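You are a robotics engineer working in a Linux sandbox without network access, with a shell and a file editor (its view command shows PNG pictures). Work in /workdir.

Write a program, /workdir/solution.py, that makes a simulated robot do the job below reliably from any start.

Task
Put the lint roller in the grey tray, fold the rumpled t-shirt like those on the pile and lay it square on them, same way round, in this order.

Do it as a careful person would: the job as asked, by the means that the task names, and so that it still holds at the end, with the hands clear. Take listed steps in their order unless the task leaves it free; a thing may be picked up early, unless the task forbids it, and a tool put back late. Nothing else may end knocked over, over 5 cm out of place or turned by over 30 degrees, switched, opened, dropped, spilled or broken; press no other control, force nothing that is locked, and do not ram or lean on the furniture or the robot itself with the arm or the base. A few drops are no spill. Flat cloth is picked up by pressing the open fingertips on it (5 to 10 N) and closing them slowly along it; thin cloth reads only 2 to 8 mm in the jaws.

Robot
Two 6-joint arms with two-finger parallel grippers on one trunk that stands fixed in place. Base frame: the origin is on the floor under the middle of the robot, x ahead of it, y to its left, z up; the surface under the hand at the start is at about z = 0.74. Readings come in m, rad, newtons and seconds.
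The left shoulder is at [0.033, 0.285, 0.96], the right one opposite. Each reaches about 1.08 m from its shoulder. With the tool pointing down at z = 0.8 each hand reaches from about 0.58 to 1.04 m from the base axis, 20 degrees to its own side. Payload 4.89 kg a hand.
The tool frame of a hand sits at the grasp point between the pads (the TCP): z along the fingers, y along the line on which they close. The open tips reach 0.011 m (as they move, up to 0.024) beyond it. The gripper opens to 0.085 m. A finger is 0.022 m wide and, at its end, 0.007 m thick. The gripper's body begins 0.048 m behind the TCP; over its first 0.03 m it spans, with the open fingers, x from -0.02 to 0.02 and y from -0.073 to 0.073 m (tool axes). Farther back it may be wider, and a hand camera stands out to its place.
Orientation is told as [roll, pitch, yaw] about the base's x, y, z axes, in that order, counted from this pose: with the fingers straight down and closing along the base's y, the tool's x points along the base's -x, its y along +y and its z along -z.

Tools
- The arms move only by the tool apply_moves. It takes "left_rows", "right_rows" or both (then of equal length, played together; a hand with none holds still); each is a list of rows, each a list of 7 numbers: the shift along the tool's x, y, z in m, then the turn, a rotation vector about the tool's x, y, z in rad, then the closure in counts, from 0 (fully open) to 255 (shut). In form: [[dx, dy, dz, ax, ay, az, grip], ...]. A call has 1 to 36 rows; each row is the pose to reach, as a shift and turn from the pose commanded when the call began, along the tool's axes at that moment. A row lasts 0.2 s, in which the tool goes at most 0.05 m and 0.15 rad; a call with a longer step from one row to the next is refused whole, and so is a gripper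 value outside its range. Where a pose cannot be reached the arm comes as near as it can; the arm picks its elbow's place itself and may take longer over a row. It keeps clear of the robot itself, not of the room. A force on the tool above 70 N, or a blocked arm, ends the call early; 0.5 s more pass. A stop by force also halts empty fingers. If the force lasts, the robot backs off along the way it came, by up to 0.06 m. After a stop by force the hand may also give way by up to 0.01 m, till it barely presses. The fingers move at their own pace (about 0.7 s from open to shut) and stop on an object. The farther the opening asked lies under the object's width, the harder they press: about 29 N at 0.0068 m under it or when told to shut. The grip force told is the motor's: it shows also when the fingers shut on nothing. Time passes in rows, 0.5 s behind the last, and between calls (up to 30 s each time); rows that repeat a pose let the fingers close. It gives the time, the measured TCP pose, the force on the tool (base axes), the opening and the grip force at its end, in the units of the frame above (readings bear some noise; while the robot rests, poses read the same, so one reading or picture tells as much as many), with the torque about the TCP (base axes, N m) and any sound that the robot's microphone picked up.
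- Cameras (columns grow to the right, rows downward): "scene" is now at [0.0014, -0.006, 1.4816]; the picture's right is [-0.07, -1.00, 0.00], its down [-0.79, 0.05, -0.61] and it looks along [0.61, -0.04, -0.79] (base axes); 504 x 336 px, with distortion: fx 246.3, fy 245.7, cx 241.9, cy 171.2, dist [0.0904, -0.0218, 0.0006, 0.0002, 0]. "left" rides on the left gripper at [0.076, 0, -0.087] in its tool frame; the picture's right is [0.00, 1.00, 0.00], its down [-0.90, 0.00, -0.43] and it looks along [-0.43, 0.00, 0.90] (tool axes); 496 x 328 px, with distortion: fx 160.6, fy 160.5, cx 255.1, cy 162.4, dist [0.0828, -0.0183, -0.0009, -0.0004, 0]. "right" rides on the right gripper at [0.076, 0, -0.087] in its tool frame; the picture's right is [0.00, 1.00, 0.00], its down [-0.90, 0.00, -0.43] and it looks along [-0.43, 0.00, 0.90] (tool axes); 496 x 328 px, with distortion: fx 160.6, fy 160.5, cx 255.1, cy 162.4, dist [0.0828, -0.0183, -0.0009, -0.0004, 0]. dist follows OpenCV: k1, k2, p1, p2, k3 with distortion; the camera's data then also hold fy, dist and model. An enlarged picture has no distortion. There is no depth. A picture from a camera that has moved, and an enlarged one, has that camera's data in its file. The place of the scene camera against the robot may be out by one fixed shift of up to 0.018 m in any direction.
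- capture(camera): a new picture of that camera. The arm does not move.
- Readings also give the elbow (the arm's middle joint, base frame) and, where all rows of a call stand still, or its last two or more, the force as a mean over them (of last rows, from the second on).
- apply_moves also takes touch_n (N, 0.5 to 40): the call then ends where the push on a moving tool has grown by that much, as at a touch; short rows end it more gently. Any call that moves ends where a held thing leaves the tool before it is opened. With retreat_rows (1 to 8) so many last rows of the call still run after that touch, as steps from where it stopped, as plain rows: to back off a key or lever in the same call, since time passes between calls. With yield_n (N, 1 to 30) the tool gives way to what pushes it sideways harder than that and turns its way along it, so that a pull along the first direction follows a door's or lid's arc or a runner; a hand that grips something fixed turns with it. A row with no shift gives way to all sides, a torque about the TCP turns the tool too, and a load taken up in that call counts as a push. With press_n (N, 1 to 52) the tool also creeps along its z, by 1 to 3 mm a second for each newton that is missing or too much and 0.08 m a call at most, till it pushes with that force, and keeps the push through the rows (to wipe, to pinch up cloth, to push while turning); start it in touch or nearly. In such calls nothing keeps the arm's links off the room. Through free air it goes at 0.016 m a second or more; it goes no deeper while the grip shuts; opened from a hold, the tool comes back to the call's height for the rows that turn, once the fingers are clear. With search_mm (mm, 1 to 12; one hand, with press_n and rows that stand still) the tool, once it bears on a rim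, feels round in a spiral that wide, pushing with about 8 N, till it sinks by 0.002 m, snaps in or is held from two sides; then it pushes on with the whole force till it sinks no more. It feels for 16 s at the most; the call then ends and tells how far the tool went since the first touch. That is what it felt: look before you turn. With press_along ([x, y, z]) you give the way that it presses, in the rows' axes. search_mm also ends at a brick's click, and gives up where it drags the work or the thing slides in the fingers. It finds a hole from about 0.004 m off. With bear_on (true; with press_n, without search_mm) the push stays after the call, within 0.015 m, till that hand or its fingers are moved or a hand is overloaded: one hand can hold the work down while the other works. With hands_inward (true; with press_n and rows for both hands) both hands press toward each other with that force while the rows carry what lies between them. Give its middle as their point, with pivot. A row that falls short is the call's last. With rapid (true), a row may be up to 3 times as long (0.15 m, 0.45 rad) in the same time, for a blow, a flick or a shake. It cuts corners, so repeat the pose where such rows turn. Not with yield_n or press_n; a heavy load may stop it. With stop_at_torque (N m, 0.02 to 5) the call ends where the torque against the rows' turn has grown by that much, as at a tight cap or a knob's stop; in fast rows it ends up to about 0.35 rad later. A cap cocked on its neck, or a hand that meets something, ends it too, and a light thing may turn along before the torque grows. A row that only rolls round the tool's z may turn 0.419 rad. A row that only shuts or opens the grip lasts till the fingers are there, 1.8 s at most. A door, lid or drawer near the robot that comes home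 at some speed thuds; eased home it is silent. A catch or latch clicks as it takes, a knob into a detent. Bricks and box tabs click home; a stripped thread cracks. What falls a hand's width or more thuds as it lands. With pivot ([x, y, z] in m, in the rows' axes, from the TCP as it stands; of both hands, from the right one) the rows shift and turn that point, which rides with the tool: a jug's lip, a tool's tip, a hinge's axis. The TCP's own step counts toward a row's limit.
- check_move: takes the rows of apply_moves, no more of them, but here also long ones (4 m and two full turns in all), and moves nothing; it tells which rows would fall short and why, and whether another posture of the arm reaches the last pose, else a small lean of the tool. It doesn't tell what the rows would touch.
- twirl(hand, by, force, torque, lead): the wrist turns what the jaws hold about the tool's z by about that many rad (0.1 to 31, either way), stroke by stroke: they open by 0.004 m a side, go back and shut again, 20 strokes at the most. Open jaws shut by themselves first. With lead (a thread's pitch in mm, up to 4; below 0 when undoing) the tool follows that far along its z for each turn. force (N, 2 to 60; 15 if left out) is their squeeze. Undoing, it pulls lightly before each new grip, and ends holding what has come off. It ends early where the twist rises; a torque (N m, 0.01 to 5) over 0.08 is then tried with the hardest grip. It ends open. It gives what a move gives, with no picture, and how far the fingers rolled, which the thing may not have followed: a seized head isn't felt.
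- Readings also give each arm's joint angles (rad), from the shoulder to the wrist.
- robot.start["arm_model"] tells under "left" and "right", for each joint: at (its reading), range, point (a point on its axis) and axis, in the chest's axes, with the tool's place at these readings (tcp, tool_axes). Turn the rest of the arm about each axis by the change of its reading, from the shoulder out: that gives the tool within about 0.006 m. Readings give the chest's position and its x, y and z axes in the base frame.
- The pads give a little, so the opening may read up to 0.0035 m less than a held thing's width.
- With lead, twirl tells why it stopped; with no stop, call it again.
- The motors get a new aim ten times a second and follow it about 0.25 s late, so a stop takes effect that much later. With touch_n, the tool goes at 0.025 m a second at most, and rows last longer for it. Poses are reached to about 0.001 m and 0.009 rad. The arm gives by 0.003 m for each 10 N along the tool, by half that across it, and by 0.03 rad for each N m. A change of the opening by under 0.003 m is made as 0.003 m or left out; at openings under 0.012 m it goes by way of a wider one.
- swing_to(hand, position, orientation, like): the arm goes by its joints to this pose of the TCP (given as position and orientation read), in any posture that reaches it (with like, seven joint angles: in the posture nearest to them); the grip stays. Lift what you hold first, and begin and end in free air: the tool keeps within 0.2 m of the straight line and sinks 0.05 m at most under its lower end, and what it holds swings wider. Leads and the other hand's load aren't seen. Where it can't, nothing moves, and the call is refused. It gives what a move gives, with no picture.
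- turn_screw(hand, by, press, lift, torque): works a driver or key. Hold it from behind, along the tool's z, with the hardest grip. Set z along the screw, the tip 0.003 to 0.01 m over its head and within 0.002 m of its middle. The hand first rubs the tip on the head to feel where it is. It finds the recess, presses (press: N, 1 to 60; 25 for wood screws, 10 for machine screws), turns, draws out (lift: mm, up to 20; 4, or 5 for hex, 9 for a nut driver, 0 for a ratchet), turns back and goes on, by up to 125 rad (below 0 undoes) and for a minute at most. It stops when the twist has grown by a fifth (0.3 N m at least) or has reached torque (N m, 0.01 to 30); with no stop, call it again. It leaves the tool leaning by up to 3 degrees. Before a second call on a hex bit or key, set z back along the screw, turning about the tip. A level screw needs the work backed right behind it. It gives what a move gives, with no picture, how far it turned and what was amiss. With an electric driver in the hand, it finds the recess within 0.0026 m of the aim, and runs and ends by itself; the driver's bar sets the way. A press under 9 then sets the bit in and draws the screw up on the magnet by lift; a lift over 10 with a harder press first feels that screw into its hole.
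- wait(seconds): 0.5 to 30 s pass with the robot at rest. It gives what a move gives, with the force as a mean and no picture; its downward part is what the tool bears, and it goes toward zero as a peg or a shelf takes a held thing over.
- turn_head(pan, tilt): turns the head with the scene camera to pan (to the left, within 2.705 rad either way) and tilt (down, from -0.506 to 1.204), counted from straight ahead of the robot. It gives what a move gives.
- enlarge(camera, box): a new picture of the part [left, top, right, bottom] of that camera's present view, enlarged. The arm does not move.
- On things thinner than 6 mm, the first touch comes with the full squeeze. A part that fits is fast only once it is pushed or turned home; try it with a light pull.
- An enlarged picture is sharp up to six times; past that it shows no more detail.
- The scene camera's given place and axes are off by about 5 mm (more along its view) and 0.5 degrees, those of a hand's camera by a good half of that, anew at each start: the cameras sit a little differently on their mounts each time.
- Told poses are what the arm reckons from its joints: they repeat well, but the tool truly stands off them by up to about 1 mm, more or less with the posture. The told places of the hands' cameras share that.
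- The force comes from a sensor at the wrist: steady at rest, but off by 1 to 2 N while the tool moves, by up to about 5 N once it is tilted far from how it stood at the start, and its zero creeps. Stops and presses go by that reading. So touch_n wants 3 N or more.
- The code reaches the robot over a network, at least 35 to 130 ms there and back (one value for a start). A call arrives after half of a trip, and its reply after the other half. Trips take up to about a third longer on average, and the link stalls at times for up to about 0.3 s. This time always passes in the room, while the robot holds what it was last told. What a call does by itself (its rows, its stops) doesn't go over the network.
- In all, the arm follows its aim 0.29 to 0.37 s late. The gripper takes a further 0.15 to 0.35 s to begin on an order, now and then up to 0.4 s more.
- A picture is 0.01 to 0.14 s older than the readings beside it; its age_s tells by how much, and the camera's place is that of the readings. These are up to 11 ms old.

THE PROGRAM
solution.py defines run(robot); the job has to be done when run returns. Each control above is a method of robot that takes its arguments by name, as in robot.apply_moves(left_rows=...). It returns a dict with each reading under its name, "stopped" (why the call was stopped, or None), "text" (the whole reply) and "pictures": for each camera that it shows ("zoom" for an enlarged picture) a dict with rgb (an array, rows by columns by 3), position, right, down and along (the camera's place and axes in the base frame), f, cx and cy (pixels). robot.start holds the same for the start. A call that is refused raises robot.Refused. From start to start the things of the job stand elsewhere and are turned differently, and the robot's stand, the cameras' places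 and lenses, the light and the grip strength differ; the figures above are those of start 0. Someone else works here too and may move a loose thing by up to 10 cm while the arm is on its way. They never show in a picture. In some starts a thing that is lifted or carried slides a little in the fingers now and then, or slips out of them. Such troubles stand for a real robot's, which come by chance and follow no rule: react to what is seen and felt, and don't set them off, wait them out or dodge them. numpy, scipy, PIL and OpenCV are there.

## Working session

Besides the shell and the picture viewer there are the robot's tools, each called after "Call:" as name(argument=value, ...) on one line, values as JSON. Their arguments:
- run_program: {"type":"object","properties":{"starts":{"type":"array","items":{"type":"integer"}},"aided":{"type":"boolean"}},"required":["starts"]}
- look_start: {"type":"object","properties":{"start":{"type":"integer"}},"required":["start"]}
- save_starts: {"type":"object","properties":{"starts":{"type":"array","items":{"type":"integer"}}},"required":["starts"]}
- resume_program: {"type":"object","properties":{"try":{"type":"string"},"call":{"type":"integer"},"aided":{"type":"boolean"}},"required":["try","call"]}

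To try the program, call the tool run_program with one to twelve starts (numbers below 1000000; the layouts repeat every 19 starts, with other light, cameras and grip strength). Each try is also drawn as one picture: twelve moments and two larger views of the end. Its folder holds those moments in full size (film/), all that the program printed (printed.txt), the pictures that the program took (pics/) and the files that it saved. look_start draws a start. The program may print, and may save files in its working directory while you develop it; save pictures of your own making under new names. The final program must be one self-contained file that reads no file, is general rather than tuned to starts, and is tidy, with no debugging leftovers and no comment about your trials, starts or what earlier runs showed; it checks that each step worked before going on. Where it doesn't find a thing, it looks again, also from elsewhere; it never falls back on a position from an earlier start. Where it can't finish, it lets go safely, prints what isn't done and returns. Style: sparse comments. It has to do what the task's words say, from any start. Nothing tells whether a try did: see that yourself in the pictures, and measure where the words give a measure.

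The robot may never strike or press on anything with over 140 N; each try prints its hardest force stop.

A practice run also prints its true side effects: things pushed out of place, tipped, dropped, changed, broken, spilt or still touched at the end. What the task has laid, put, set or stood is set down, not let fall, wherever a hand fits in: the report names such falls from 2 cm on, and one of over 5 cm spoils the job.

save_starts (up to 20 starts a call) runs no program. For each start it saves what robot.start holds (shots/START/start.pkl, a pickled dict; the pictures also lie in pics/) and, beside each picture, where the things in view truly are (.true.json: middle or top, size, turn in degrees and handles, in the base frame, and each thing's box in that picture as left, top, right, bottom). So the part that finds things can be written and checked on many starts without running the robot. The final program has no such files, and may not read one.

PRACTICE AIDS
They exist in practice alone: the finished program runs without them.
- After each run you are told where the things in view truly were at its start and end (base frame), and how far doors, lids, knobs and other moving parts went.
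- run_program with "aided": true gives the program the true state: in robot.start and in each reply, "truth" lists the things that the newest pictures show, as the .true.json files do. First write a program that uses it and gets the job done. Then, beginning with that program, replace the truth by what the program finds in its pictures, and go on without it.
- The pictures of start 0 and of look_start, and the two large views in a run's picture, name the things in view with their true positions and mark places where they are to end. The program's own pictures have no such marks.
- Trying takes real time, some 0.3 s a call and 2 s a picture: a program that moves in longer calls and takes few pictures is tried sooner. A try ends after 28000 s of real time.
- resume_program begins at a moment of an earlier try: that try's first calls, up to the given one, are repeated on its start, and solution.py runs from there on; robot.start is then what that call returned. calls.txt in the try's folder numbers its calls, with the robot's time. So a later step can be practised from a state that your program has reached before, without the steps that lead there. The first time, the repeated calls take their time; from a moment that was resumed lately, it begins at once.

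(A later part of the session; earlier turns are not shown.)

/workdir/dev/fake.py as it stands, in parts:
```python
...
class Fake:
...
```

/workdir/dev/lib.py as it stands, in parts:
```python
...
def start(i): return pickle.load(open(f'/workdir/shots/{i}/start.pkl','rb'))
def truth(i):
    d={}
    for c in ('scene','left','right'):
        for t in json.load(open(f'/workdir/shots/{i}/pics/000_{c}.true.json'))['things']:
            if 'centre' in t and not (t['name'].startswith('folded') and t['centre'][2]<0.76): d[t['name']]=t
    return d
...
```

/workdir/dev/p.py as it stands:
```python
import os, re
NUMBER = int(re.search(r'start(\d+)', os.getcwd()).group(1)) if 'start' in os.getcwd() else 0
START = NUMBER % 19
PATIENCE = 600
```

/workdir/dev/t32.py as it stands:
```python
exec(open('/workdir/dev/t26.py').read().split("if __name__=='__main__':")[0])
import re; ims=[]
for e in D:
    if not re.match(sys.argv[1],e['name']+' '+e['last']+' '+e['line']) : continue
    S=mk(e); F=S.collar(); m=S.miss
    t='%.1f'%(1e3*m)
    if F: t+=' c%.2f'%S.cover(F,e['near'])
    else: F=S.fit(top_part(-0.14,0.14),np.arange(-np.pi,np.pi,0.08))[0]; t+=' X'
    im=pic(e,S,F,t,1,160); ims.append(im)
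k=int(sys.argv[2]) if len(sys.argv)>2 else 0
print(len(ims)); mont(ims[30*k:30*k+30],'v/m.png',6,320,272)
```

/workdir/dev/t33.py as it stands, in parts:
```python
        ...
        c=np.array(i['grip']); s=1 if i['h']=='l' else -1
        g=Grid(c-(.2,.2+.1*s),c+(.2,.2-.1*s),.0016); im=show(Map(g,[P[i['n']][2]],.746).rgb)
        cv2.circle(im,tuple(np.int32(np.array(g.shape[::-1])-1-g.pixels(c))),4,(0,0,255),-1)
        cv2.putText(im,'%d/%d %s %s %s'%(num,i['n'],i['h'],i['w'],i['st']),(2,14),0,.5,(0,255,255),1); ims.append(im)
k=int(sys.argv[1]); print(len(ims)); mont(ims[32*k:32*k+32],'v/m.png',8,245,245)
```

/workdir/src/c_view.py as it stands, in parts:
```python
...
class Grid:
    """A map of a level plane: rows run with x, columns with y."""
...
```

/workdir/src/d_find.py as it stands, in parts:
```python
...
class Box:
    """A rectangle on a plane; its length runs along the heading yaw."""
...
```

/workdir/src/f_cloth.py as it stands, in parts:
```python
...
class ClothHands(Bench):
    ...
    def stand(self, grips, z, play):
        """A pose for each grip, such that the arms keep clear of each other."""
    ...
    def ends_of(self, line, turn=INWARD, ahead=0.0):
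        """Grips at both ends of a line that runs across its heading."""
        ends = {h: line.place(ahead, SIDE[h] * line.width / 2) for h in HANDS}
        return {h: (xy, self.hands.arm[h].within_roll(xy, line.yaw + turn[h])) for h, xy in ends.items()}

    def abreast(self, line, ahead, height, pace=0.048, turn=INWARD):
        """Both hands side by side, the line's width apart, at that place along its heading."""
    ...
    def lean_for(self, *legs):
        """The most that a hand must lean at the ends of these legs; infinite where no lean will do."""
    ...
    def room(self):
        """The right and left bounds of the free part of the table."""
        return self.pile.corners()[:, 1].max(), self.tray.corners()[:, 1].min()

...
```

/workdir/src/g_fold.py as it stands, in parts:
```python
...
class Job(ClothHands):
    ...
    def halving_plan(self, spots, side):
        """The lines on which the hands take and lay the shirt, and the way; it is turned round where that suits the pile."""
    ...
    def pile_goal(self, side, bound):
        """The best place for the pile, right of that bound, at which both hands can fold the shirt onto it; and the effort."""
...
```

View /workdir/v/m.png

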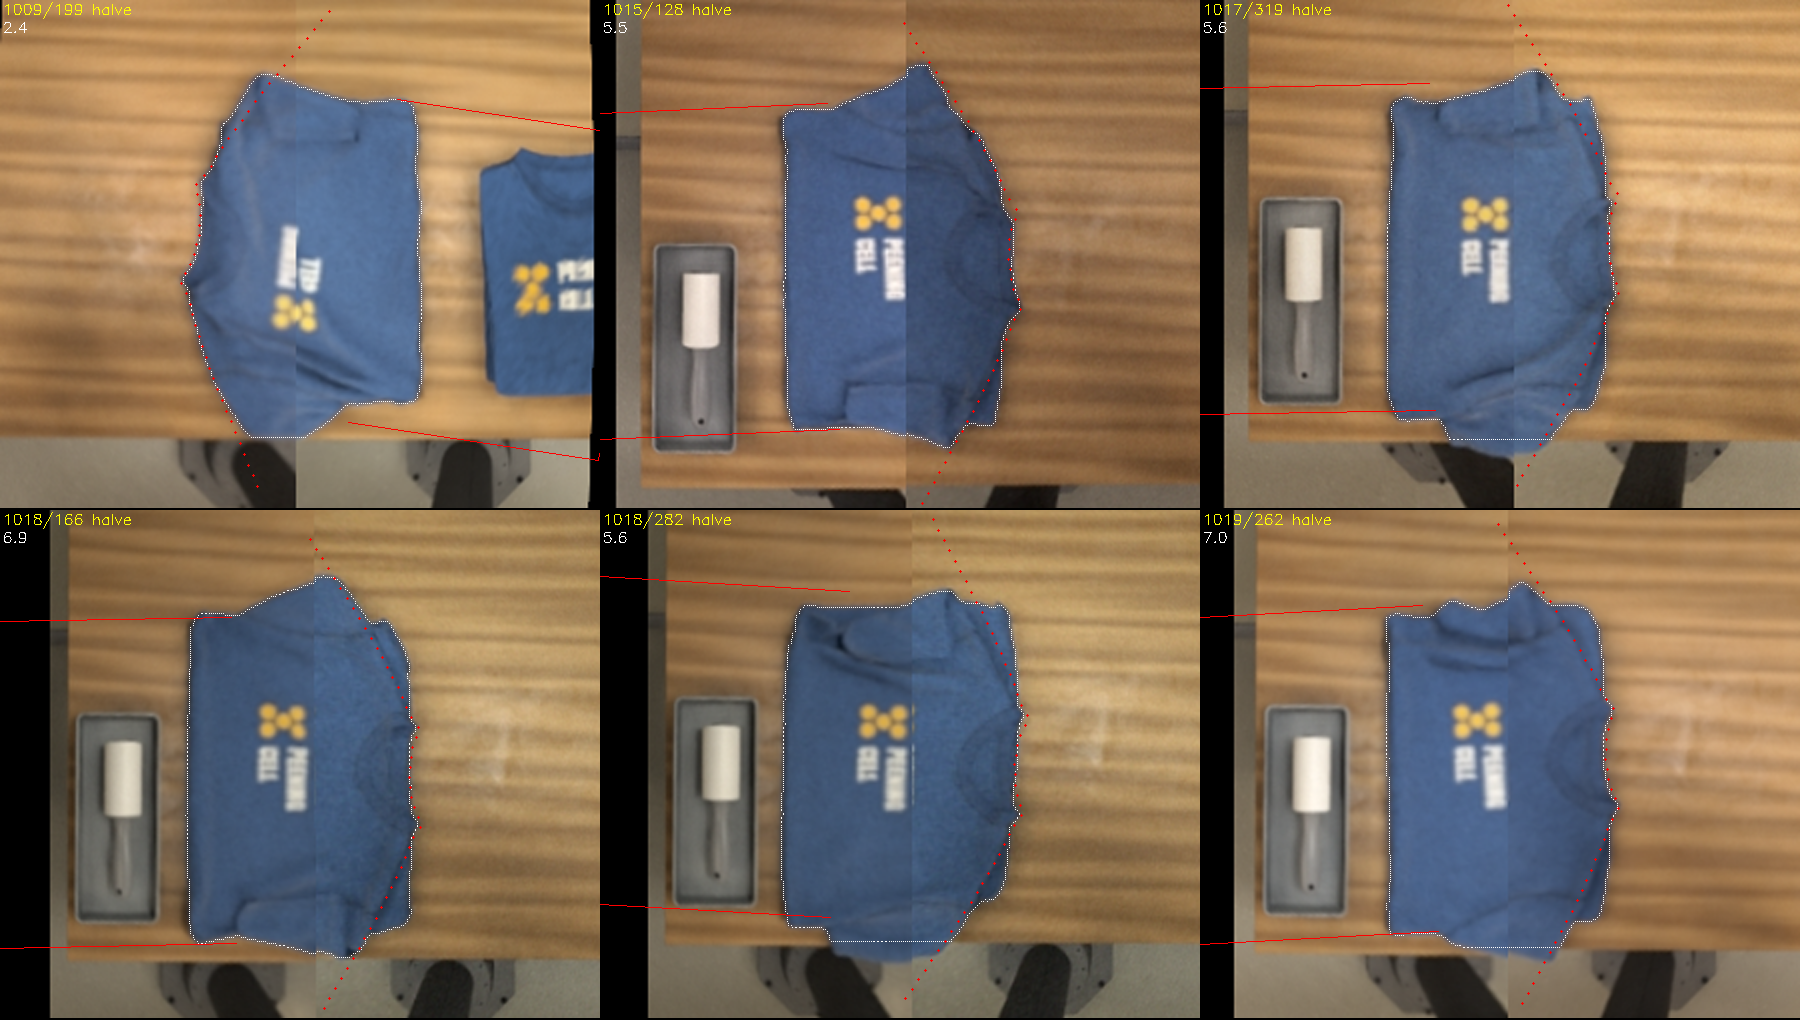

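```bash
cd /workdir && sed -e 's/g=Grid(c-(.2,.2+.1\*s),c+(.2,.2-.1\*s),.0016)/g=Grid(c-(.16,.16+.1*s),c+(.16,.16-.1*s),.0008)/' -e "s/mont(ims\[32\*k:32\*k+32\],'v\/m.png',8,245,245)/mont(ims[20*k:20*k+20],'v\/m.png',5,390,390)/" dev/t33.py > dev/t36.py && python3 dev/t36.py 0 runs/023_start1011 runs/023_start1010 runs/023_start1014 runs/023_start1013
```

```text
20
```

View /workdir/v/m.png

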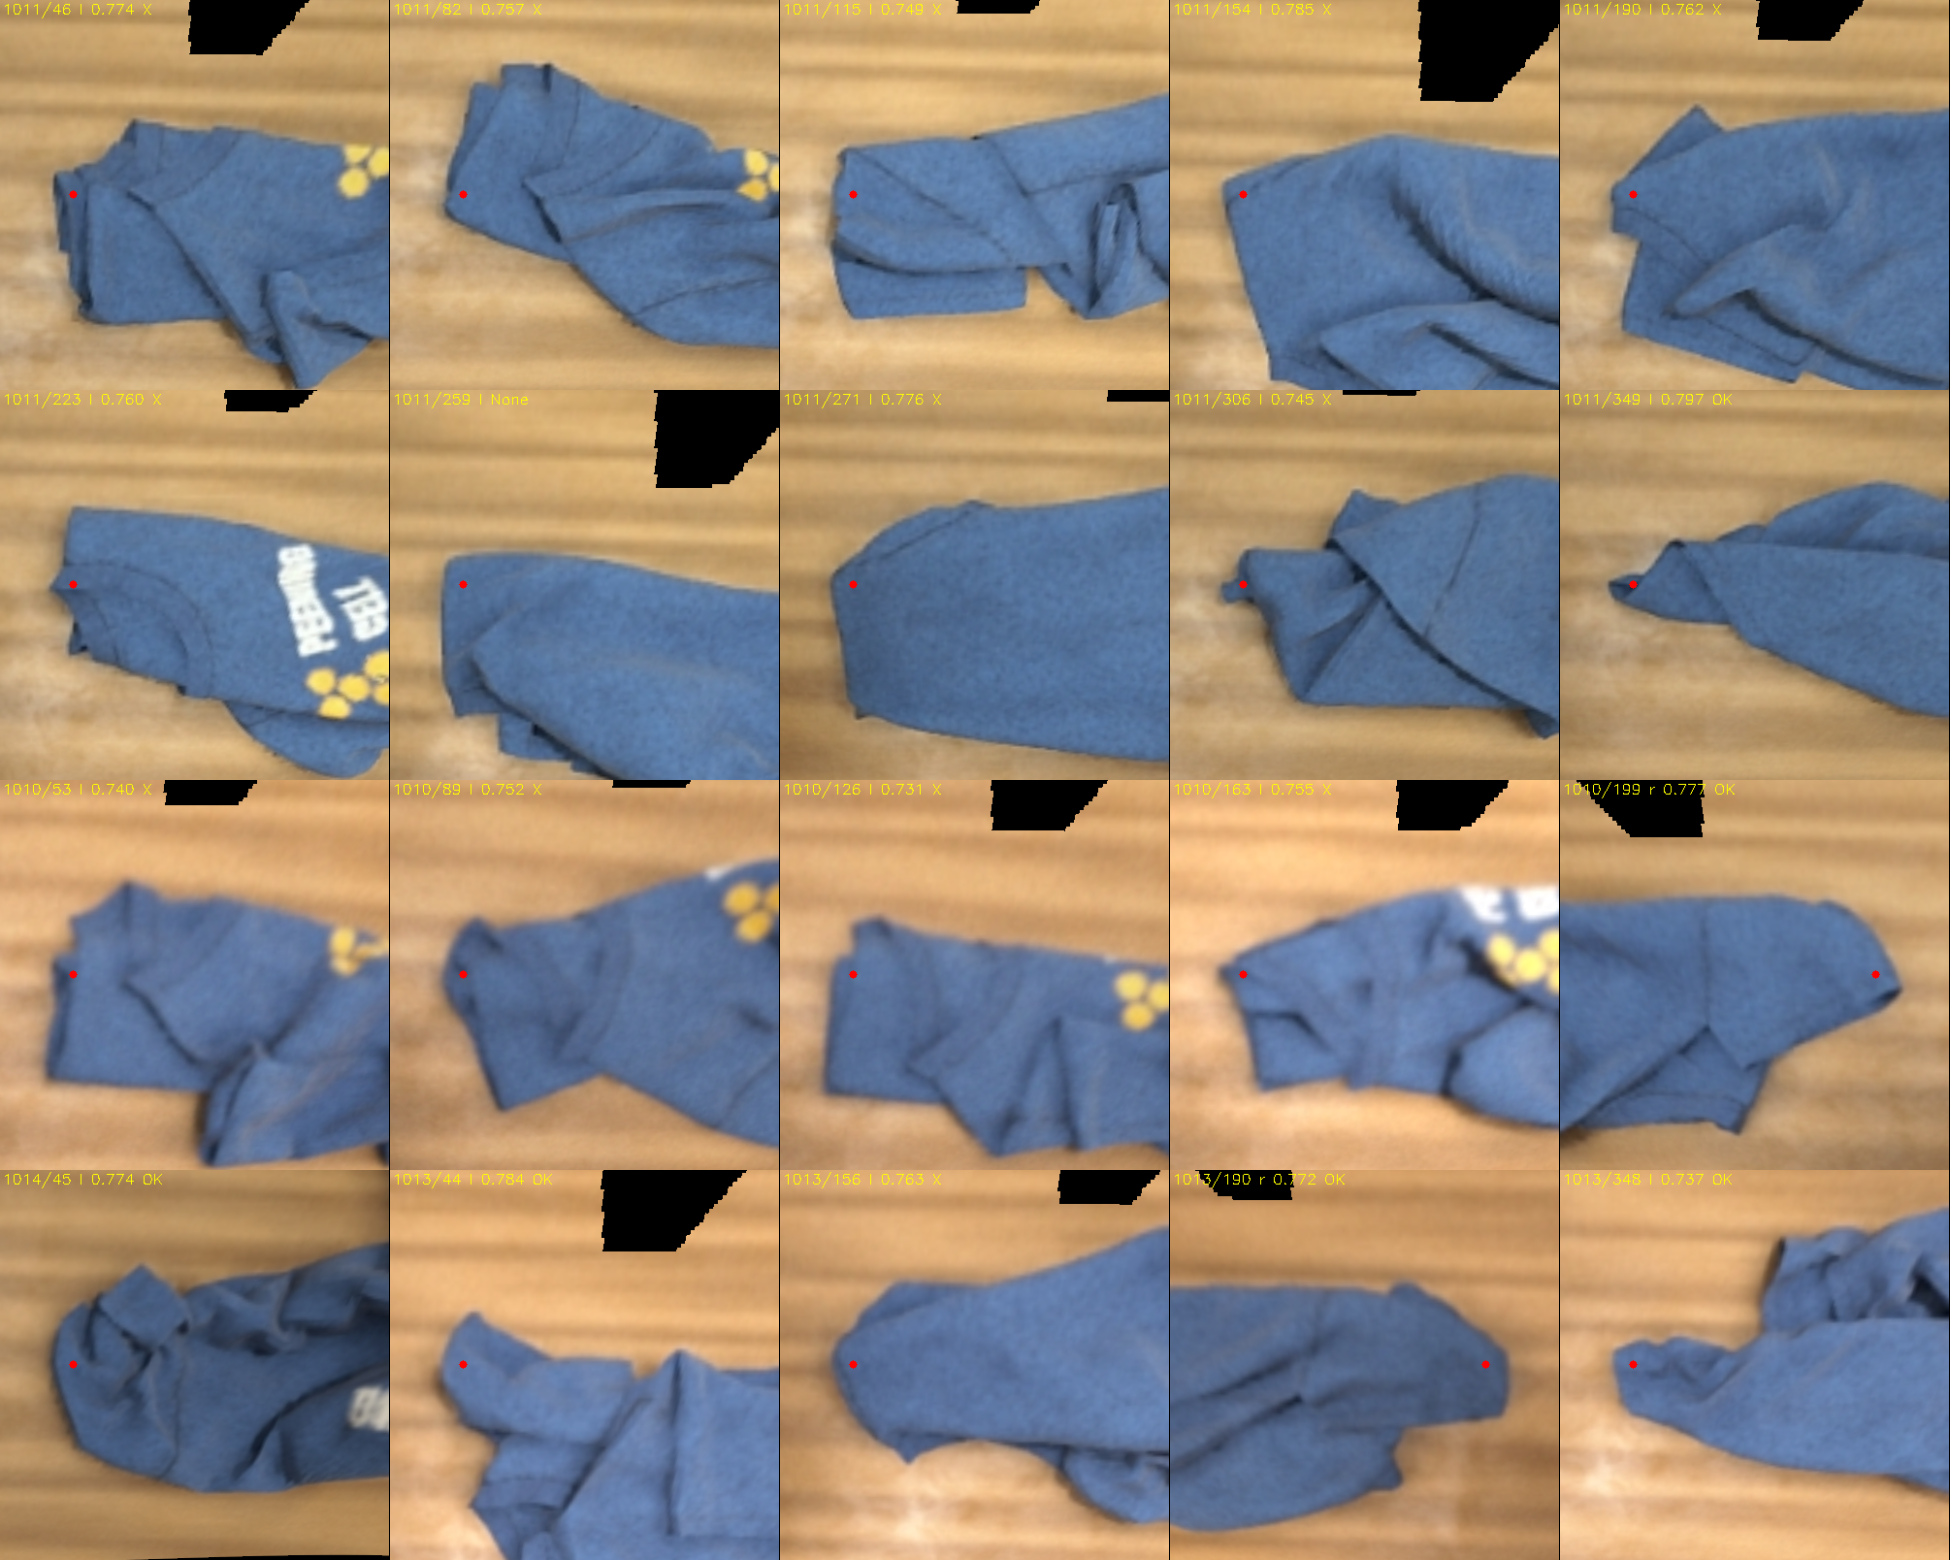

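```bash
cd /workdir && cat dev/t31.py; cat dev/t13.py; python3 dev/t31.py '1008/296' 2>&1 | tail -8 | cut -c1-200
```

```text
"""first step chosen at each recorded look, dry"""
exec(open('/workdir/dev/t13.py').read().split("YAW={")[0])
import re
D=pickle.load(open(sys.argv[2] if len(sys.argv)>2 else 'dev/set3.pkl','rb'))
outs=[]
def note(*a):
    if a[0]=='OUT': outs.append('%s:%s'%(a[1],str(a[2])[:22]))
    if a[0]=='turn': outs.append('out%.2f d%s c%s'%(a[1],np.round(1e3*a[2]),np.round(1e3*a[3])))
for e in D:
    if not re.match(sys.argv[1],e['name']): continue
    i=int(e['name'].split('/')[0])%19; outs.clear()
    f=Fake(start(i),None); job=Job(f); job.table=e['table']; g=job.grid=Grid(e['low'],e['low']+0.003*(np.array(e['shape'])-1.2),0.003)
    job.tray=Box(**e['tray']); job.pile=job.home=job.waiting=Box(**e['pile']); job.pile_z=.779; job.picture=lambda c: None
    top=types.SimpleNamespace(grid=g,rgb=e['rgb'],tint=np.float32(e['tint']),seen=e['seen']); S=Shirt(top,e['mask'],e['sure'])
    job.spread=e['last'].startswith('turn0.28'); job.turns=1; job.place=S.centre; f.step=e['name']
    def look(place):
        x,y=place; goals={h:job.over(h,(min(x,0.8),y+0.21*SIDE[h]),0.42) for h in HANDS}
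        job.go(Leg({h:Goal(goal.p,tool(INWARD[h]),OPEN) for h,goal in goals.items()},FAST)); return S
    job.look=look
    def mp(z,b=0): job.go(Leg(right=job.over('right', job.pile.place(0.01, 0), 0.42), pace=FAST))
    job.measure_pile=mp
    _taut=job.tauten
    def tauten(line,*a): f.taut=line.width+0.17*(line.width>.54 and a[2]<2.3)+.05; r=_taut(line,*a); f.taut=9; outs.append('x%.2f'%line.centre[0]); return r
    job.tauten=tauten; f.taut=9
    def see(pics):
        h=max(HANDS,key=lambda h:f.p[h][2]-10*(f.o[h]>0.02)); return shirt(job,Box(f.p[h][:2]-[0,SIDE[h]*.22],.1,.36,0).corners())
    job.see_shirt=see
    res='-'
    try:
        for step,args in job.next_steps():
            try: step(*args); res=step.__name__; break
            except OutOfReach as t: note('OUT',step.__name__,t)
    except Exception as t: res='EXC '+repr(t)+traceback.format_exc()[-300:]
    print(e['name'],e['last'],'W' if S.whole else 'cut','->',res,*outs)
"""dry run of each step with synthetic shirts"""
exec(open('/workdir/dev/fake.py').read())
import traceback
exec(open('/workdir/dev/p.py').read())
_note=note
def note(*a):
    if a[0] in ('halve','goal','push'): _note(*a)
    if a[0]=='turn': f.out=a[1]
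_am=Fake.apply_moves
def am(s,**kw):
    p0={h:(s.p[h],s.R[h]) for h in HANDS}; n=len(kw.get('left_rows') or kw.get('right_rows')); worst=9; last=None
    for i in range(n):
        poses={h:(p0[h][0]+p0[h][1]@kw[h+'_rows'][i][:3],p0[h][1]@rotation(kw[h+'_rows'][i][3:6])) if h+'_rows' in kw else p0[h] for h in HANDS}
        c=s.H.clearance(poses)
        if c<worst: worst,wp=c,poses
        q=[s.H.arm[h].solve(*poses[h]) for h in HANDS]
        if None not in q:
            q=np.array([x[0] for x in q])
            if last is not None and abs(q-last).max()>1.5: print('   JUMP',s.step,np.round(q-last,1))
            last=q
    if worst<-0.004: print('   CLEAR',s.step,round(worst,3),np.round(wp['left'][0],2),np.round(wp['right'][0],2))
    kw.pop('press_n',None)
    return _am(s,**kw)
Fake.apply_moves=am
def poly(frame,kind):
    te=[(top_edge(u),u) for u in np.linspace(-.36,.36,73)]
    L=.66 if kind=='open' else .363
    pts=te+[(-.274,.283),(-.25,.245),(-L,.245),(-L,-.245),(-.25,-.245),(-.274,-.283)]
    return np.array([frame.place(a,b) for a,b in pts])
def shirt(job,pg,printed=True):
    g=job.grid; m=g.fill(pg)&job.on_table(g,0.002); top=types.SimpleNamespace(grid=g,seen=m|True,tint=np.float32(m)*.3,rgb=np.zeros(g.shape+(3,),np.uint8))
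    s=Shirt(top,m); s.collar=lambda c=s.collar: (setattr(s,"printed",False),c(),setattr(s,"printed",printed))[1]; s.printed=printed; s.print_at=pg[:41].mean(0); s.collar_left=0; return s
YAW={3:-.09,4:.1,7:.17,5:0,17:-.02,0:-.035}
PILES={7:(.679,-.485),0:(.617,-.577),1:(.852,-.692),2:(.672,-.168),3:(.652,-.481),5:(.735,-.635),6:(.456,-.548),9:(.645,-.085),14:(.699,-.605),15:(.775,-.376)}
OUT=float(os.environ.get('OUT',.28))
for i,side in itertools.product([int(a) for a in sys.argv[1:]] or PILES,(-1,1)):
    T=truth(i); tx,ty=T['grey tray']['centre'][:2]; print('=====',i,side); c0=time.process_time()
    f=Fake(start(i),None); job=Job(f); job.table=(tx-.215,tx+.535,ty-1.05,ty+.25); job.grid=Grid((tx-.365,ty-1.08),(tx+.535,ty+.28),.003)
    job.tray=Box((tx,ty+.175),.3,.127,0); job.pile=job.home=job.waiting=Box(PILES[i] if i in PILES else T['folded blue t-shirt']['centre'][:2],.353,.273,YAW.get(i,0.03)); job.pile_z=.779
    job.picture=lambda c: None; job.slide_tray=lambda g: None; job.turns=0; job.stacked=True
    def mp(z,b=0): 
        job.go(Leg(right=job.over('right', job.pile.place(0.01, 0), 0.42), pace=FAST)); return shirt(job,job.pile.corners())
    job.measure_pile=mp
    _taut=job.tauten
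    def tauten(line,*a): f.taut=line.width+0.07; r=_taut(line,*a); f.taut=9; return r
    job.tauten=tauten; f.taut=9
    _lay=job.stretch
    def stretch(*a): f.line=_lay(*a); return f.line
    job.stretch=stretch
    def lookpose():
        x,y=job.place; goals={h:job.over(h,(min(x,0.8),y+0.21*SIDE[h]),0.42) for h in HANDS}
        job.go(Leg({h:Goal(goal.p,tool(INWARD[h]),OPEN) for h,goal in goals.items()},FAST))
    def see(pics):
        h=max(HANDS,key=lambda h:f.p[h][2]-10*(f.o[h]>0.02)); return shirt(job,Box(f.p[h][:2]-[0,SIDE[h]*.22],.1,.36,0).corners())
    job.see_shirt=see
    _plan=job.halving_plan
    def plan(*a): f.plan=_plan(*a); return f.plan
    job.halving_plan=plan
    def laid(out):
        L=f.line; hem=L.place(0.02,-side*(L.width/2+.015)); yaw=L.yaw+side*np.pi/2+side*np.arctan2(out-.245,.66+top_edge(out)); fr=Box(hem,0,0,yaw); return Box(fr.place(.66,side*.245),0,0,yaw)
    try:
        t=f.clock; times=[]
        def step(n):
            global t
            if hasattr(f,'step'): times.append((f.step,round(f.clock-t)))
            t=f.clock; f.step=n
        step('room'); job.make_room()
        step('shake'); job.place=c=np.array(T['blue work t-shirt']['centre'][:2]); lookpose()
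        job.shake_out(shirt(job,Box(c,.3,.22,0.3).corners())); lookpose()
        step('turn'); L=f.line; yaw=L.yaw+side*2.4; hem=L.place(0.03,-side*0.39); fr=Box(hem,0,0,yaw); fr=Box(fr.place(.66,-side*.245),0,0,yaw)
        two=bool(os.environ.get('TWO'))
        s=shirt(job,poly(fr,'open'),two); s.outline=s.outline[L.local(s.outline)[:,0]<0.04]
        print('   first: line',np.round(L.centre,2),'sleeve',np.round(fr.place(-.16,side*.36),2),'near',round(job.table[0],2))
        job.turn_over(s,fr); lookpose()
        if two:
            step('turn2'); fr=laid(.2); job.turn_over(shirt(job,poly(fr,'open'),False),fr); lookpose()
        step('halve'); fr=laid(f.out); s=shirt(job,poly(fr,'open')); col=s.collar()
        print('   open: out',f.out,'collar',np.round(fr.centre,2),'room',np.round(job.room(),2),'cover',s.cover(col,job.table[0]))
        try: job.halve(s,col); lookpose()
        except OutOfReach:
            print('   turn round'); job.turn_round(s,col); continue
        step('pile'); take,lay,way=f.plan; fr=Box(lay.place(way*.345,0),0,0,wrap(lay.yaw+(way<0)*np.pi)); s=shirt(job,poly(fr,'half')); job.fold_onto_pile(s,*job.halved(s,s.collar())); job.pat_down()
        step('redo')
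        if os.environ.get('REDO'): job.clear_pile(None)
        step('home'); job.pile_back(); job.stand_clear(); step('end'); print('   pile',np.round(job.pile.centre-job.home.centre,3))
    except Exception: traceback.print_exc(limit=-3,file=sys.stdout)
    print('clock',round(f.clock),f.calls,times,'cpu',round(time.process_time()-c0,1))
```

```bash
cd /workdir && SET=dev/set3.pkl python3 dev/t32.py '\S+ turn0.2[58]' 0; cat src/a_geom.py | sed -n 60,148p
```

```text
36
def rotvec(matrix):
    return Rotation.from_matrix(matrix).as_rotvec()


def tool(yaw=0.0, lean=0.0):
    """Fingers down, turned by yaw, then leaning toward that heading about the closing line."""
    return rotation([0, 0, yaw]) @ rotation([0, -lean, 0]) @ DOWNWARD


def tip_length(opening):
    """How far the fingertips reach beyond the TCP."""
    return 0.024 - 0.057 * (1 - np.sqrt(1 - ((opening / 2 - 0.006) / 0.057) ** 2))


def fingertip_depth(R, opening):
    """How far below the TCP the fingertips' lowest edge lies."""
    return -tip_length(opening) * R[2, 2] + 0.011 * abs(R[2, 0]) + (opening / 2 + 0.007) * abs(R[2, 1])


class Arm:
    """Closed-form kinematics of one arm, elbow up."""

    def __init__(self, hand, start):
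        model = start['arm_model'][hand]
        point = np.array(model['point']) + start['chest position']
        self.side = SIDE[hand]
        self.base = point[0]
        self.limits = np.array(model['range'])[[0, 1, 3, 4, 5, 6]]
        axis = np.array(model['axis'])

        def length(i, j):
            return norm(np.cross(point[j] - point[i], axis[i]))
        self.upper, self.fore = length(1, 3), length(3, 4)
        self.offset = abs((point[5] - point[0]) @ axis[1])
        tcp = np.array(model['tcp']) + start['chest position']
        self.hand = abs((tcp - point[5]) @ axis[6])
        self.wrist = abs((point[6] - point[5]) @ axis[5])

    def solve(self, p, R):
        """Joint angles, the links' end points and the reach to spare; None if out of range."""
        z = R[:, 2]
        centre = p - self.hand * z - self.base
        out = centre[0] ** 2 + centre[1] ** 2 - self.offset ** 2
        if out < 0.005:
            return None
        out = np.sqrt(out)
        pan = heading(centre) + self.side * np.arctan2(self.offset, out)
        e, n = at(along(pan), 0), at(across(along(pan)), 0)
        sideways = self.side * (z @ n)
        if abs(sideways) > 0.93:
            return None
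        phi = np.arctan2(-z[2], z @ e)
        w = np.sin(phi) * e + np.cos(phi) * UP
        a, b = out - self.wrist * np.sin(phi), centre[2] - self.wrist * np.cos(phi)
        spare = self.upper + self.fore - np.hypot(a, b)
        bend = (a * a + b * b - self.upper ** 2 - self.fore ** 2) / (2 * self.upper * self.fore)
        if abs(bend) > 0.998:
            return None
        elbow = np.arccos(bend)
        lift = np.arctan2(a, b) - np.arctan2(self.fore * np.sin(elbow), self.upper + self.fore * bend)
        x = R[:, 0]
        roll = np.arctan2(self.side * (x @ np.cross(z, w)), -x @ w)
        q = np.array([-self.side * pan, lift, elbow, lift + elbow + np.pi / 2 - phi,
                      np.pi / 2 + np.arcsin(sideways), roll])
        if np.any(q < self.limits[:, 0] + 0.05) or np.any(q > self.limits[:, 1] - 0.05):
            return None
        joint = self.upper * (np.sin(lift) * e + np.cos(lift) * UP)
        inward = -self.side * self.offset * n
        chain = [inward, joint + inward, joint, a * e + b * UP, a * e + b * UP + inward, centre]
        return q, np.array(chain + [p - 0.03 * z - self.base]) + self.base, spare

    def reaches(self, p, R, spare=0.012):
        found = self.solve(p, R)
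        return found is not None and found[2] >= spare

    def within_roll(self, xy, yaw):
        """That yaw of the tool, cut to what the wrist can roll at this place."""
        pan = heading(xy - self.base[:2]) + self.side * self.offset / max(norm(xy - self.base[:2]), 0.3)
        return pan + float(np.clip(yaw - pan, -2.8, 2.8))

    def lean_to_reach(self, p, R, most=2.2):
        """R, leaning outward just as far as the reach needs."""
        axis = at(across(unit((p - self.base)[:2])), 0)
        for spare in (0.025, 0.008):
            for lean in np.arange(0, most + 0.01, 0.04):
                leaning = rotation(-lean * axis) @ R
                if self.reaches(p, leaning, spare):
                    return leaning
        return None
```

View /workdir/v/m.png

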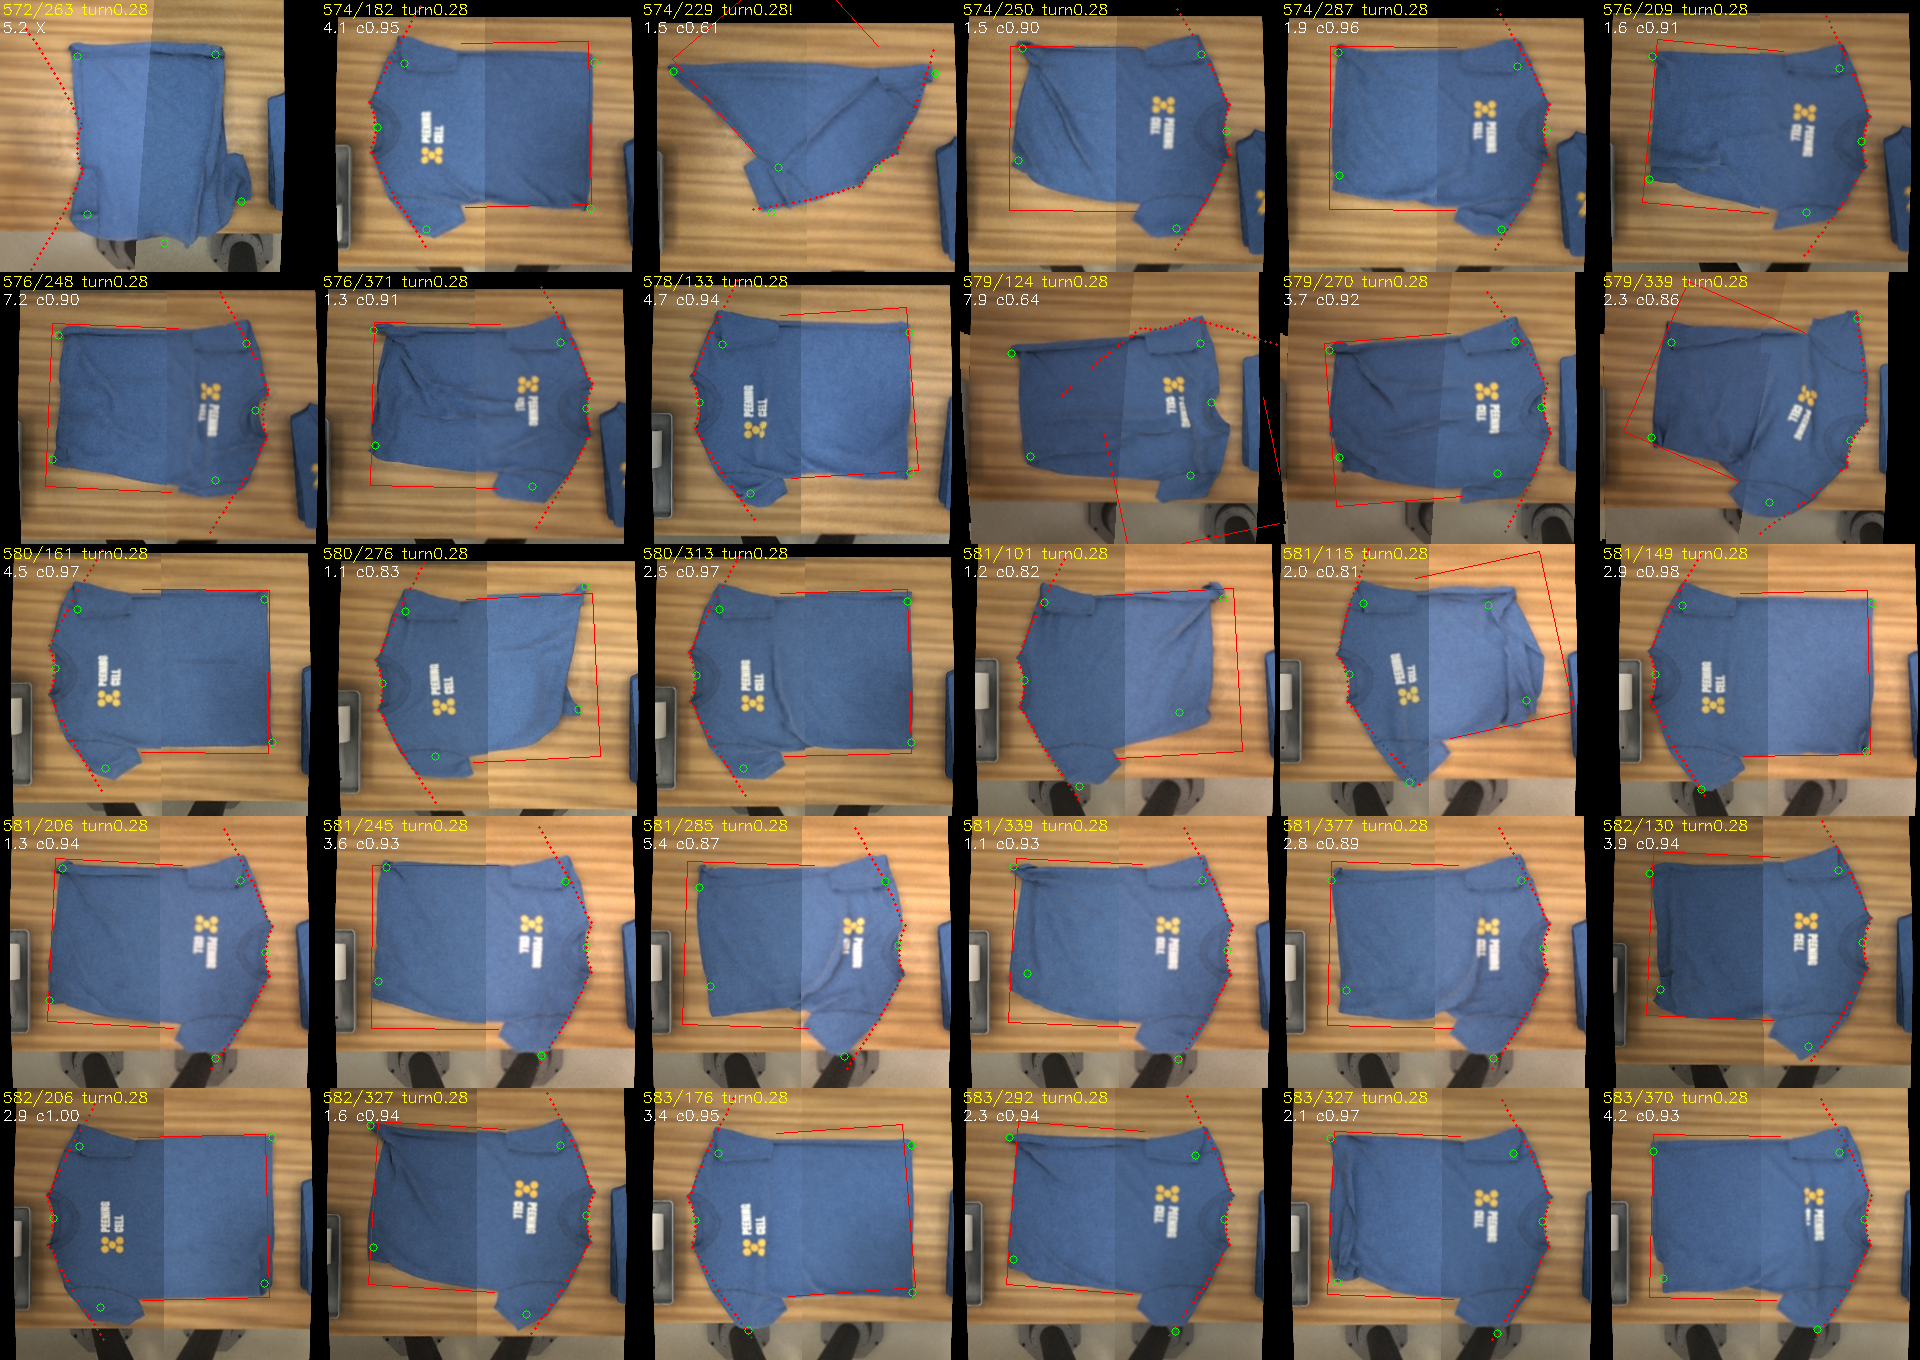

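```bash
cd /workdir && python3 dev/t31.py '1008/296' dev/set4.pkl 2>&1 | tail -8 | cut -c1-200; grep -n -A3 '# open' runs/023_start1008/log.txt | cut -c1-200; grep -m2 '# pile\|# tray \[' runs/023_start1008/log.txt | cut -c1-150;  time python3 dev/t13.py 1 2 9 6 2>&1 | cut -c1-220
```

```text
1008/296 turn0.28 W -> turn_round halve:the middle of the shir x1.01
446:# open [0.264 -0.197] [-0.187 0.025] [-0.669 -0.650 -0.626]
447-# OUT halve the middle of the shirt is out of reach
448-297 apply6 r6659 t534.2 L[0.450 0.449 1.140] F[0.2 -0.1 1.0] o85.1 
449-298 apply6 r6661 t536.4 R[0.692 0.206 0.844] F[0.3 -1.0 0.2] o50.2 
# pile [0.849 -0.690] 0.349 0.273 -2.314 0.779 [-0.017 0.030] 72.8 None
# tray [[0.784 0.148] 0.294 0.129 0.000] None
===== 1 -1
   first: line [ 1.01 -0.12] sleeve [0.59 0.02] near 0.57
   open: out 0.28 collar [ 0.82 -0.46] room [-0.55  0.26] cover 1.0
   turn round
===== 1 1
   first: line [ 1.01 -0.12] sleeve [ 0.59 -0.26] near 0.57
   open: out 0.28 collar [0.78 0.24] room [-0.55  0.26] cover 1.0
# halve [array([ 0.59626888, -0.09669657]), array([ 0.97626881, -0.09645992])] 90.036 [0.775 0.215] -90.0 1.0
# goal [ 0.762 -0.321] 0.96
# push 0.1 -0.212 0.18 0.056
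# push 0.274 -0.212 0.0 0.085
# push 0.374 0.212 0.0 0.085
   pile [0. 0.]
clock 246 140 [('room', 0), ('shake', 127), ('turn', 27), ('halve', 25), ('pile', 55), ('redo', 0), ('home', 13)] cpu 4.9
===== 2 -1
# push 0.035 -0.03 0.0 0.085
   first: line [0.86 0.32] sleeve [0.42 0.35] near 0.42
   open: out 0.28 collar [ 0.71 -0.06] room [-0.06  0.81] cover 1.0
# halve [array([0.47345508, 0.2521876 ]), array([0.87150594, 0.29162755])] -84.341 [0.7   0.325] -90.0 1.0
# goal [ 0.672 -0.203] 0.32
# push 0.035 0.03 0.0 0.085
   pile [0. 0.]
clock 224 134 [('room', 8), ('shake', 125), ('turn', 25), ('halve', 20), ('pile', 37), ('redo', 0), ('home', 9)] cpu 3.4
===== 2 1
# push 0.035 -0.03 0.0 0.085
   first: line [0.86 0.32] sleeve [0.49 0.08] near 0.42
   open: out 0.28 collar [0.69 0.63] room [-0.06  0.81] cover 1.0
# halve [array([0.5255258 , 0.27674408]), array([0.92357536, 0.31619721])] -84.34 [0.7   0.056] -90.0 -1.0
   CLEAR halve -0.006 [0.92 0.32 0.95] [0.53 0.28 0.95]
# goal [ 0.672 -0.203] 0.96
# push 0.035 0.03 0.0 0.085
   pile [0. 0.]
clock 225 134 [('room', 8), ('shake', 125), ('turn', 26), ('halve', 20), ('pile', 37), ('redo', 0), ('home', 9)] cpu 3.4
===== 9 -1
# push 0.068 -0.03 0.0 0.085
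   first: line [0.81 0.37] sleeve [0.37 0.39] near 0.37
   open: out 0.28 collar [ 0.68 -0.01] room [-0.01  0.86] cover 1.0
# halve [array([0.44270041, 0.30113197]), array([0.84053923, 0.34265627])] -84.041 [0.65  0.375] -90.0 1.0
# goal [ 0.645 -0.153] 0.32
# push 0.068 0.03 0.0 0.085
   pile [0. 0.]
clock 224 134 [('room', 8), ('shake', 124), ('turn', 25), ('halve', 20), ('pile', 37), ('redo', 0), ('home', 9)] cpu 3.5
===== 9 1
# push 0.068 -0.03 0.0 0.085
   first: line [0.81 0.37] sleeve [0.45 0.13] near 0.37
   open: out 0.28 collar [0.64 0.68] room [-0.01  0.86] cover 1.0
# halve [array([0.47541326, 0.32658907]), array([0.87336177, 0.36704872])] -84.195 [0.65  0.046] -90.0 -1.0
# goal [ 0.645 -0.153] 0.64
# push 0.068 0.03 0.0 0.085
   pile [0. 0.]
clock 223 134 [('room', 8), ('shake', 124), ('turn', 26), ('halve', 19), ('pile', 37), ('redo', 0), ('home', 9)] cpu 3.3
===== 6 -1
   first: line [0.82 0.  ] sleeve [0.4  0.14] near 0.22
   open: out 0.28 collar [ 0.62 -0.37] room [-0.41  0.41] cover 1.0
# halve [array([ 0.41772803, -0.03413202]), array([ 0.81772616, -0.03290775])] -89.825 [0.6   0.247] -90.0 1.0
# goal [ 0.456 -0.288] 0.332
# push 0.26 0.03 0.0 0.085
# push 0.26 -0.03 0.0 0.085
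   pile [0. 0.]
clock 228 134 [('room', 0), ('shake', 125), ('turn', 26), ('halve', 19), ('pile', 47), ('redo', 0), ('home', 11)] cpu 3.3
===== 6 1
   first: line [0.82 0.  ] sleeve [ 0.4  -0.14] near 0.22
   open: out 0.28 collar [0.62 0.37] room [-0.41  0.41] cover 1.0
# halve [array([0.41718119, 0.03285538]), array([0.81717894, 0.03419517])] -89.808 [0.575 0.026] -90.0 -1.0
# goal [ 0.456 -0.208] 0.36
# push 0.34 0.03 0.0 0.085
# push 0.34 -0.03 0.0 0.085
   pile [0. 0.]
clock 230 134 [('room', 0), ('shake', 125), ('turn', 26), ('halve', 20), ('pile', 47), ('redo', 0), ('home', 12)] cpu 3.1
real	0m30.708s
user	0m29.635s
sys	0m0.687s
```

```bash
cd /workdir && cat > dev/t37.py <<'E'
exec(open('/workdir/dev/t13.py').read().split("YAW={")[0])
i=1; T=truth(i); tx,ty=T['grey tray']['centre'][:2]
f=Fake(start(i),None); job=Job(f); job.table=(tx-.215,tx+.535,ty-1.05,ty+.25); job.grid=Grid((tx-.365,ty-1.08),(tx+.535,ty+.28),.003)
job.tray=Box((tx,ty+.175),.3,.127,0); job.pile=job.home=job.waiting=Box((.852,-.692),.353,.273,0.0); job.pile_z=.779
for side in (1,-1): print('pile',side,job.pile_goal(side,job.room()[1]-.028-.365)[1])
for y in (-.2,-.15,-.11,-.05):
  for xn,xf in ((.62,1.02),(.62,1.0),(.6,.98),(.6,.96),(.58,.94)):
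    sp=[np.array([xn,y]),np.array([xf,y])]; o=[]
    for first in (1,-1):
        take = Box(np.mean(sp, 0), 0, xf-xn, first*np.pi/2)
        try: job.stand(job.ends_of(take), job.z, 0.3); o.append(round(job.lean_for(job.abreast(take, 0, 0.024)),2))
        except OutOfReach: o.append(None)
    for side in (1,-1):
        try: t,l,w=job.halving_plan(sp,side); o.append((side,np.round(l.centre,2),round(np.degrees(l.yaw)),round(np.degrees(t.yaw))))
        except OutOfReach: o.append('x')
    print(y,xn,xf,o)
E
python3 dev/t37.py
```

```text
pile 1 inf
pile -1 0.7662999999999998
-0.2 0.62 1.02 [np.float64(0.36), None, (1, array([0.75, 0.22]), -90, 90), 'x']
-0.2 0.62 1.0 [np.float64(0.28), None, (1, array([0.78, 0.22]), -90, 90), 'x']
-0.2 0.6 0.98 [np.float64(0.27), None, (1, array([0.78, 0.22]), -90, 90), 'x']
-0.2 0.6 0.96 [np.float64(0.19), None, (1, array([0.78, 0.22]), -90, 90), 'x']
-0.2 0.58 0.94 [np.float64(0.12), None, (1, array([0.78, 0.22]), -90, 90), 'x']
-0.15 0.62 1.02 [np.float64(0.4), None, (1, array([0.75, 0.22]), -90, 90), 'x']
-0.15 0.62 1.0 [np.float64(0.32), None, (1, array([0.78, 0.22]), -90, 90), 'x']
-0.15 0.6 0.98 [np.float64(0.24), None, (1, array([0.78, 0.22]), -90, 90), 'x']
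-0.15 0.6 0.96 [np.float64(0.16), None, (1, array([0.78, 0.22]), -90, 90), 'x']
-0.15 0.58 0.94 [np.float64(0.08), None, (1, array([0.78, 0.22]), -90, 90), 'x']
-0.11 0.62 1.02 [np.float64(0.48), None, (1, array([0.75, 0.22]), -90, 90), 'x']
-0.11 0.62 1.0 [np.float64(0.36), None, (1, array([0.78, 0.22]), -90, 90), 'x']
-0.11 0.6 0.98 [np.float64(0.28), None, (1, array([0.78, 0.22]), -90, 90), 'x']
-0.11 0.6 0.96 [np.float64(0.2), None, (1, array([0.78, 0.22]), -90, 90), 'x']
-0.11 0.58 0.94 [np.float64(0.12), np.float64(0.56), (1, array([0.78, 0.22]), -90, 90), (-1, array([0.78, 0.22]), -90, -90)]
-0.05 0.62 1.02 [np.float64(0.56), None, (1, array([0.75, 0.22]), -90, 90), 'x']
-0.05 0.62 1.0 [np.float64(0.48), None, (1, array([0.78, 0.22]), -90, 90), 'x']
-0.05 0.6 0.98 [np.float64(0.4), np.float64(0.6), (1, array([0.78, 0.22]), -90, 90), (-1, array([0.78, 0.22]), -90, -90)]
-0.05 0.6 0.96 [np.float64(0.32), np.float64(0.48), (1, array([0.78, 0.22]), -90, 90), (-1, array([0.78, 0.22]), -90, -90)]
-0.05 0.58 0.94 [np.float64(0.24), np.float64(0.4), (1, array([0.78, 0.22]), -90, 90), (-1, array([0.78, 0.22]), -90, -90)]
```

```bash
cd /workdir && python3 - <<'E'
import re,glob
ev=[]
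for d in sorted(glob.glob('/workdir/runs/02[123]_start*')):
    cur=None
    for l in open(d+'/log.txt'):
        w=l.split()
        if l.startswith('# taut'):
            if cur is None: cur=[d[-4:],[],None]; ev.append(cur)
            cur[1].append(min(float(w[4]),float(w[5])))
        elif l.startswith('# TROUBLE') and cur: cur[2]=l[10:50]; cur=None
        elif l.startswith(('# state','# hang')): cur=None
for lo,hi in ((0,2.5),(2.5,3.2),(3.2,4),(4,5),(5,99)):
    s=[e for e in ev if lo<=min(e[1])<hi]; print(lo,hi,len(s),sum(bool(e[2] and 'force' not in e[2]) for e in s))
for e in ev:
    if min(e[1])<3.2: print(e)
E
```

```text
0 2.5 13 3
2.5 3.2 25 2
3.2 4 32 1
4 5 36 0
5 99 137 1
['t571', [2.7, 2.2, 2.8, 2.4], 'stopped in row 1 (left hand): the held t']
['t571', [3.2, 3.4, 3.3, 4.2, 3.7, 3.1, 3.0, 3.0, 3.7, 3.2, 3.4, 3.1, 3.7, 3.7], None]
['t572', [2.9, 3.1, 2.8, 3.2, 3.1, 3.2], None]
['t574', [3.5, 3.1, 2.7, 3.3, 2.8, 3.3, 3.4, 3.1, 3.0], None]
['t574', [3.4, 3.4, 3.3, 3.5, 3.6, 3.0, 3.2], None]
['t576', [2.6, 2.4, 2.5, 2.0, 2.6, 2.3, 2.6, 2.6, 2.0, 3.1, 2.2], None]
['t576', [2.5, 2.8, 2.2, 2.9, 2.9, 2.4], None]
['t576', [2.0, 1.7, 2.5, 2.2, 1.8, 2.1], None]
['t576', [2.8, 3.1, 3.0, 3.3, 2.7], None]
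['t579', [2.7, 2.2, 2.8, 1.9, 2.5, 2.2, 2.3, 2.5, 2.8, 2.9, 2.5, 2.4], None]
['t579', [2.7, 2.4, 3.0, 2.8, 2.5, 2.1, 2.2], None]
['t579', [3.6, 3.1, 3.6, 3.7, 3.7, 3.2, 3.2, 3.5, 3.1, 3.6, 4.0, 3.4, 3.5], None]
['t579', [3.4, 3.8, 4.6, 2.5], None]
['t581', [2.6, 3.1, 2.7, 2.4, 3.2, 2.8], None]
['t582', [2.2, 2.4], 'stopped in row 1 (right hand): the held ']
['t582', [1.8, 2.6, 2.5, 2.6], None]
['t582', [3.5, 3.8, 3.1, 3.6, 3.3, 3.3, 3.4], None]
['t582', [3.0], 'stopped in row 1 (right hand): the held ']
['t583', [3.7, 3.9, 3.7, 3.4, 3.4, 3.0], None]
['t583', [3.5, 3.3, 3.6, 3.1, 3.2, 3.3, 3.2, 3.1], None]
['t583', [3.1, 3.2, 2.8], None]
['t583', [3.3, 3.7, 3.7, 3.1, 3.0, 3.5, 3.2, 2.9, 3.8, 3.6, 3.5], None]
['t588', [3.5, 3.3, 2.9, 2.7, 3.1, 3.2, 3.3, 3.6, 2.9, 3.4, 3.1, 3.3, 2.8, 2.6], None]
['1008', [2.4, 2.3, 2.3, 2.3, 1.1, 1.3, 1.0, 1.2], 'stopped in row 1 (right hand): the held ']
['1008', [2.7, 3.1, 3.6, 3.1, 3.4, 2.7, 3.3, 2.9], None]
['1008', [3.9, 4.1, 3.8, 4.1, 3.1, 4.0, 4.1, 3.7, 4.2, 4.3, 3.6, 4.5], None]
['1009', [2.6, 2.9, 3.2, 2.8, 2.7], None]
['1009', [3.7, 3.4, 3.9, 3.3, 3.9, 3.5, 3.9, 4.0, 4.2, 3.6, 3.1, 3.9], None]
['1009', [3.6, 2.9, 3.4, 3.7, 3.6, 3.0, 4.0, 3.6], None]
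['1010', [3.1, 2.7, 3.2, 2.9, 2.9, 2.8, 3.4, 3.0, 3.4, 2.5, 3.3], None]
['1010', [3.5, 4.3, 4.1, 2.9, 3.2, 4.2, 3.6, 3.7, 3.5, 3.8, 3.6, 4.1], None]
['1011', [3.1, 3.2, 3.3, 2.2, 2.8, 3.0, 2.4, 3.0, 2.9, 2.9, 2.5], None]
['1012', [2.2, 2.9, 2.0, 2.9, 2.4, 2.6, 1.8, 2.5, 2.5, 2.7, 2.6], None]
['1013', [3.1, 2.7, 3.3, 2.9, 3.1, 3.7], 'stopped in row 6 (left hand): the force ']
['1014', [3.8, 3.6, 3.4, 3.4, 3.2, 3.8, 3.5, 3.2, 3.3, 3.1, 3.1, 3.1], None]
['1014', [2.8, 3.6, 3.6, 3.4, 3.3, 3.1, 2.1], None]
['1019', [3.0, 3.8, 3.0, 3.6], 'stopped in row 1 (right hand): the held ']
['1019', [2.7, 3.3, 3.3, 2.9, 3.3, 3.8, 3.0, 3.6, 3.3, 3.2, 3.1, 2.6], None]
```

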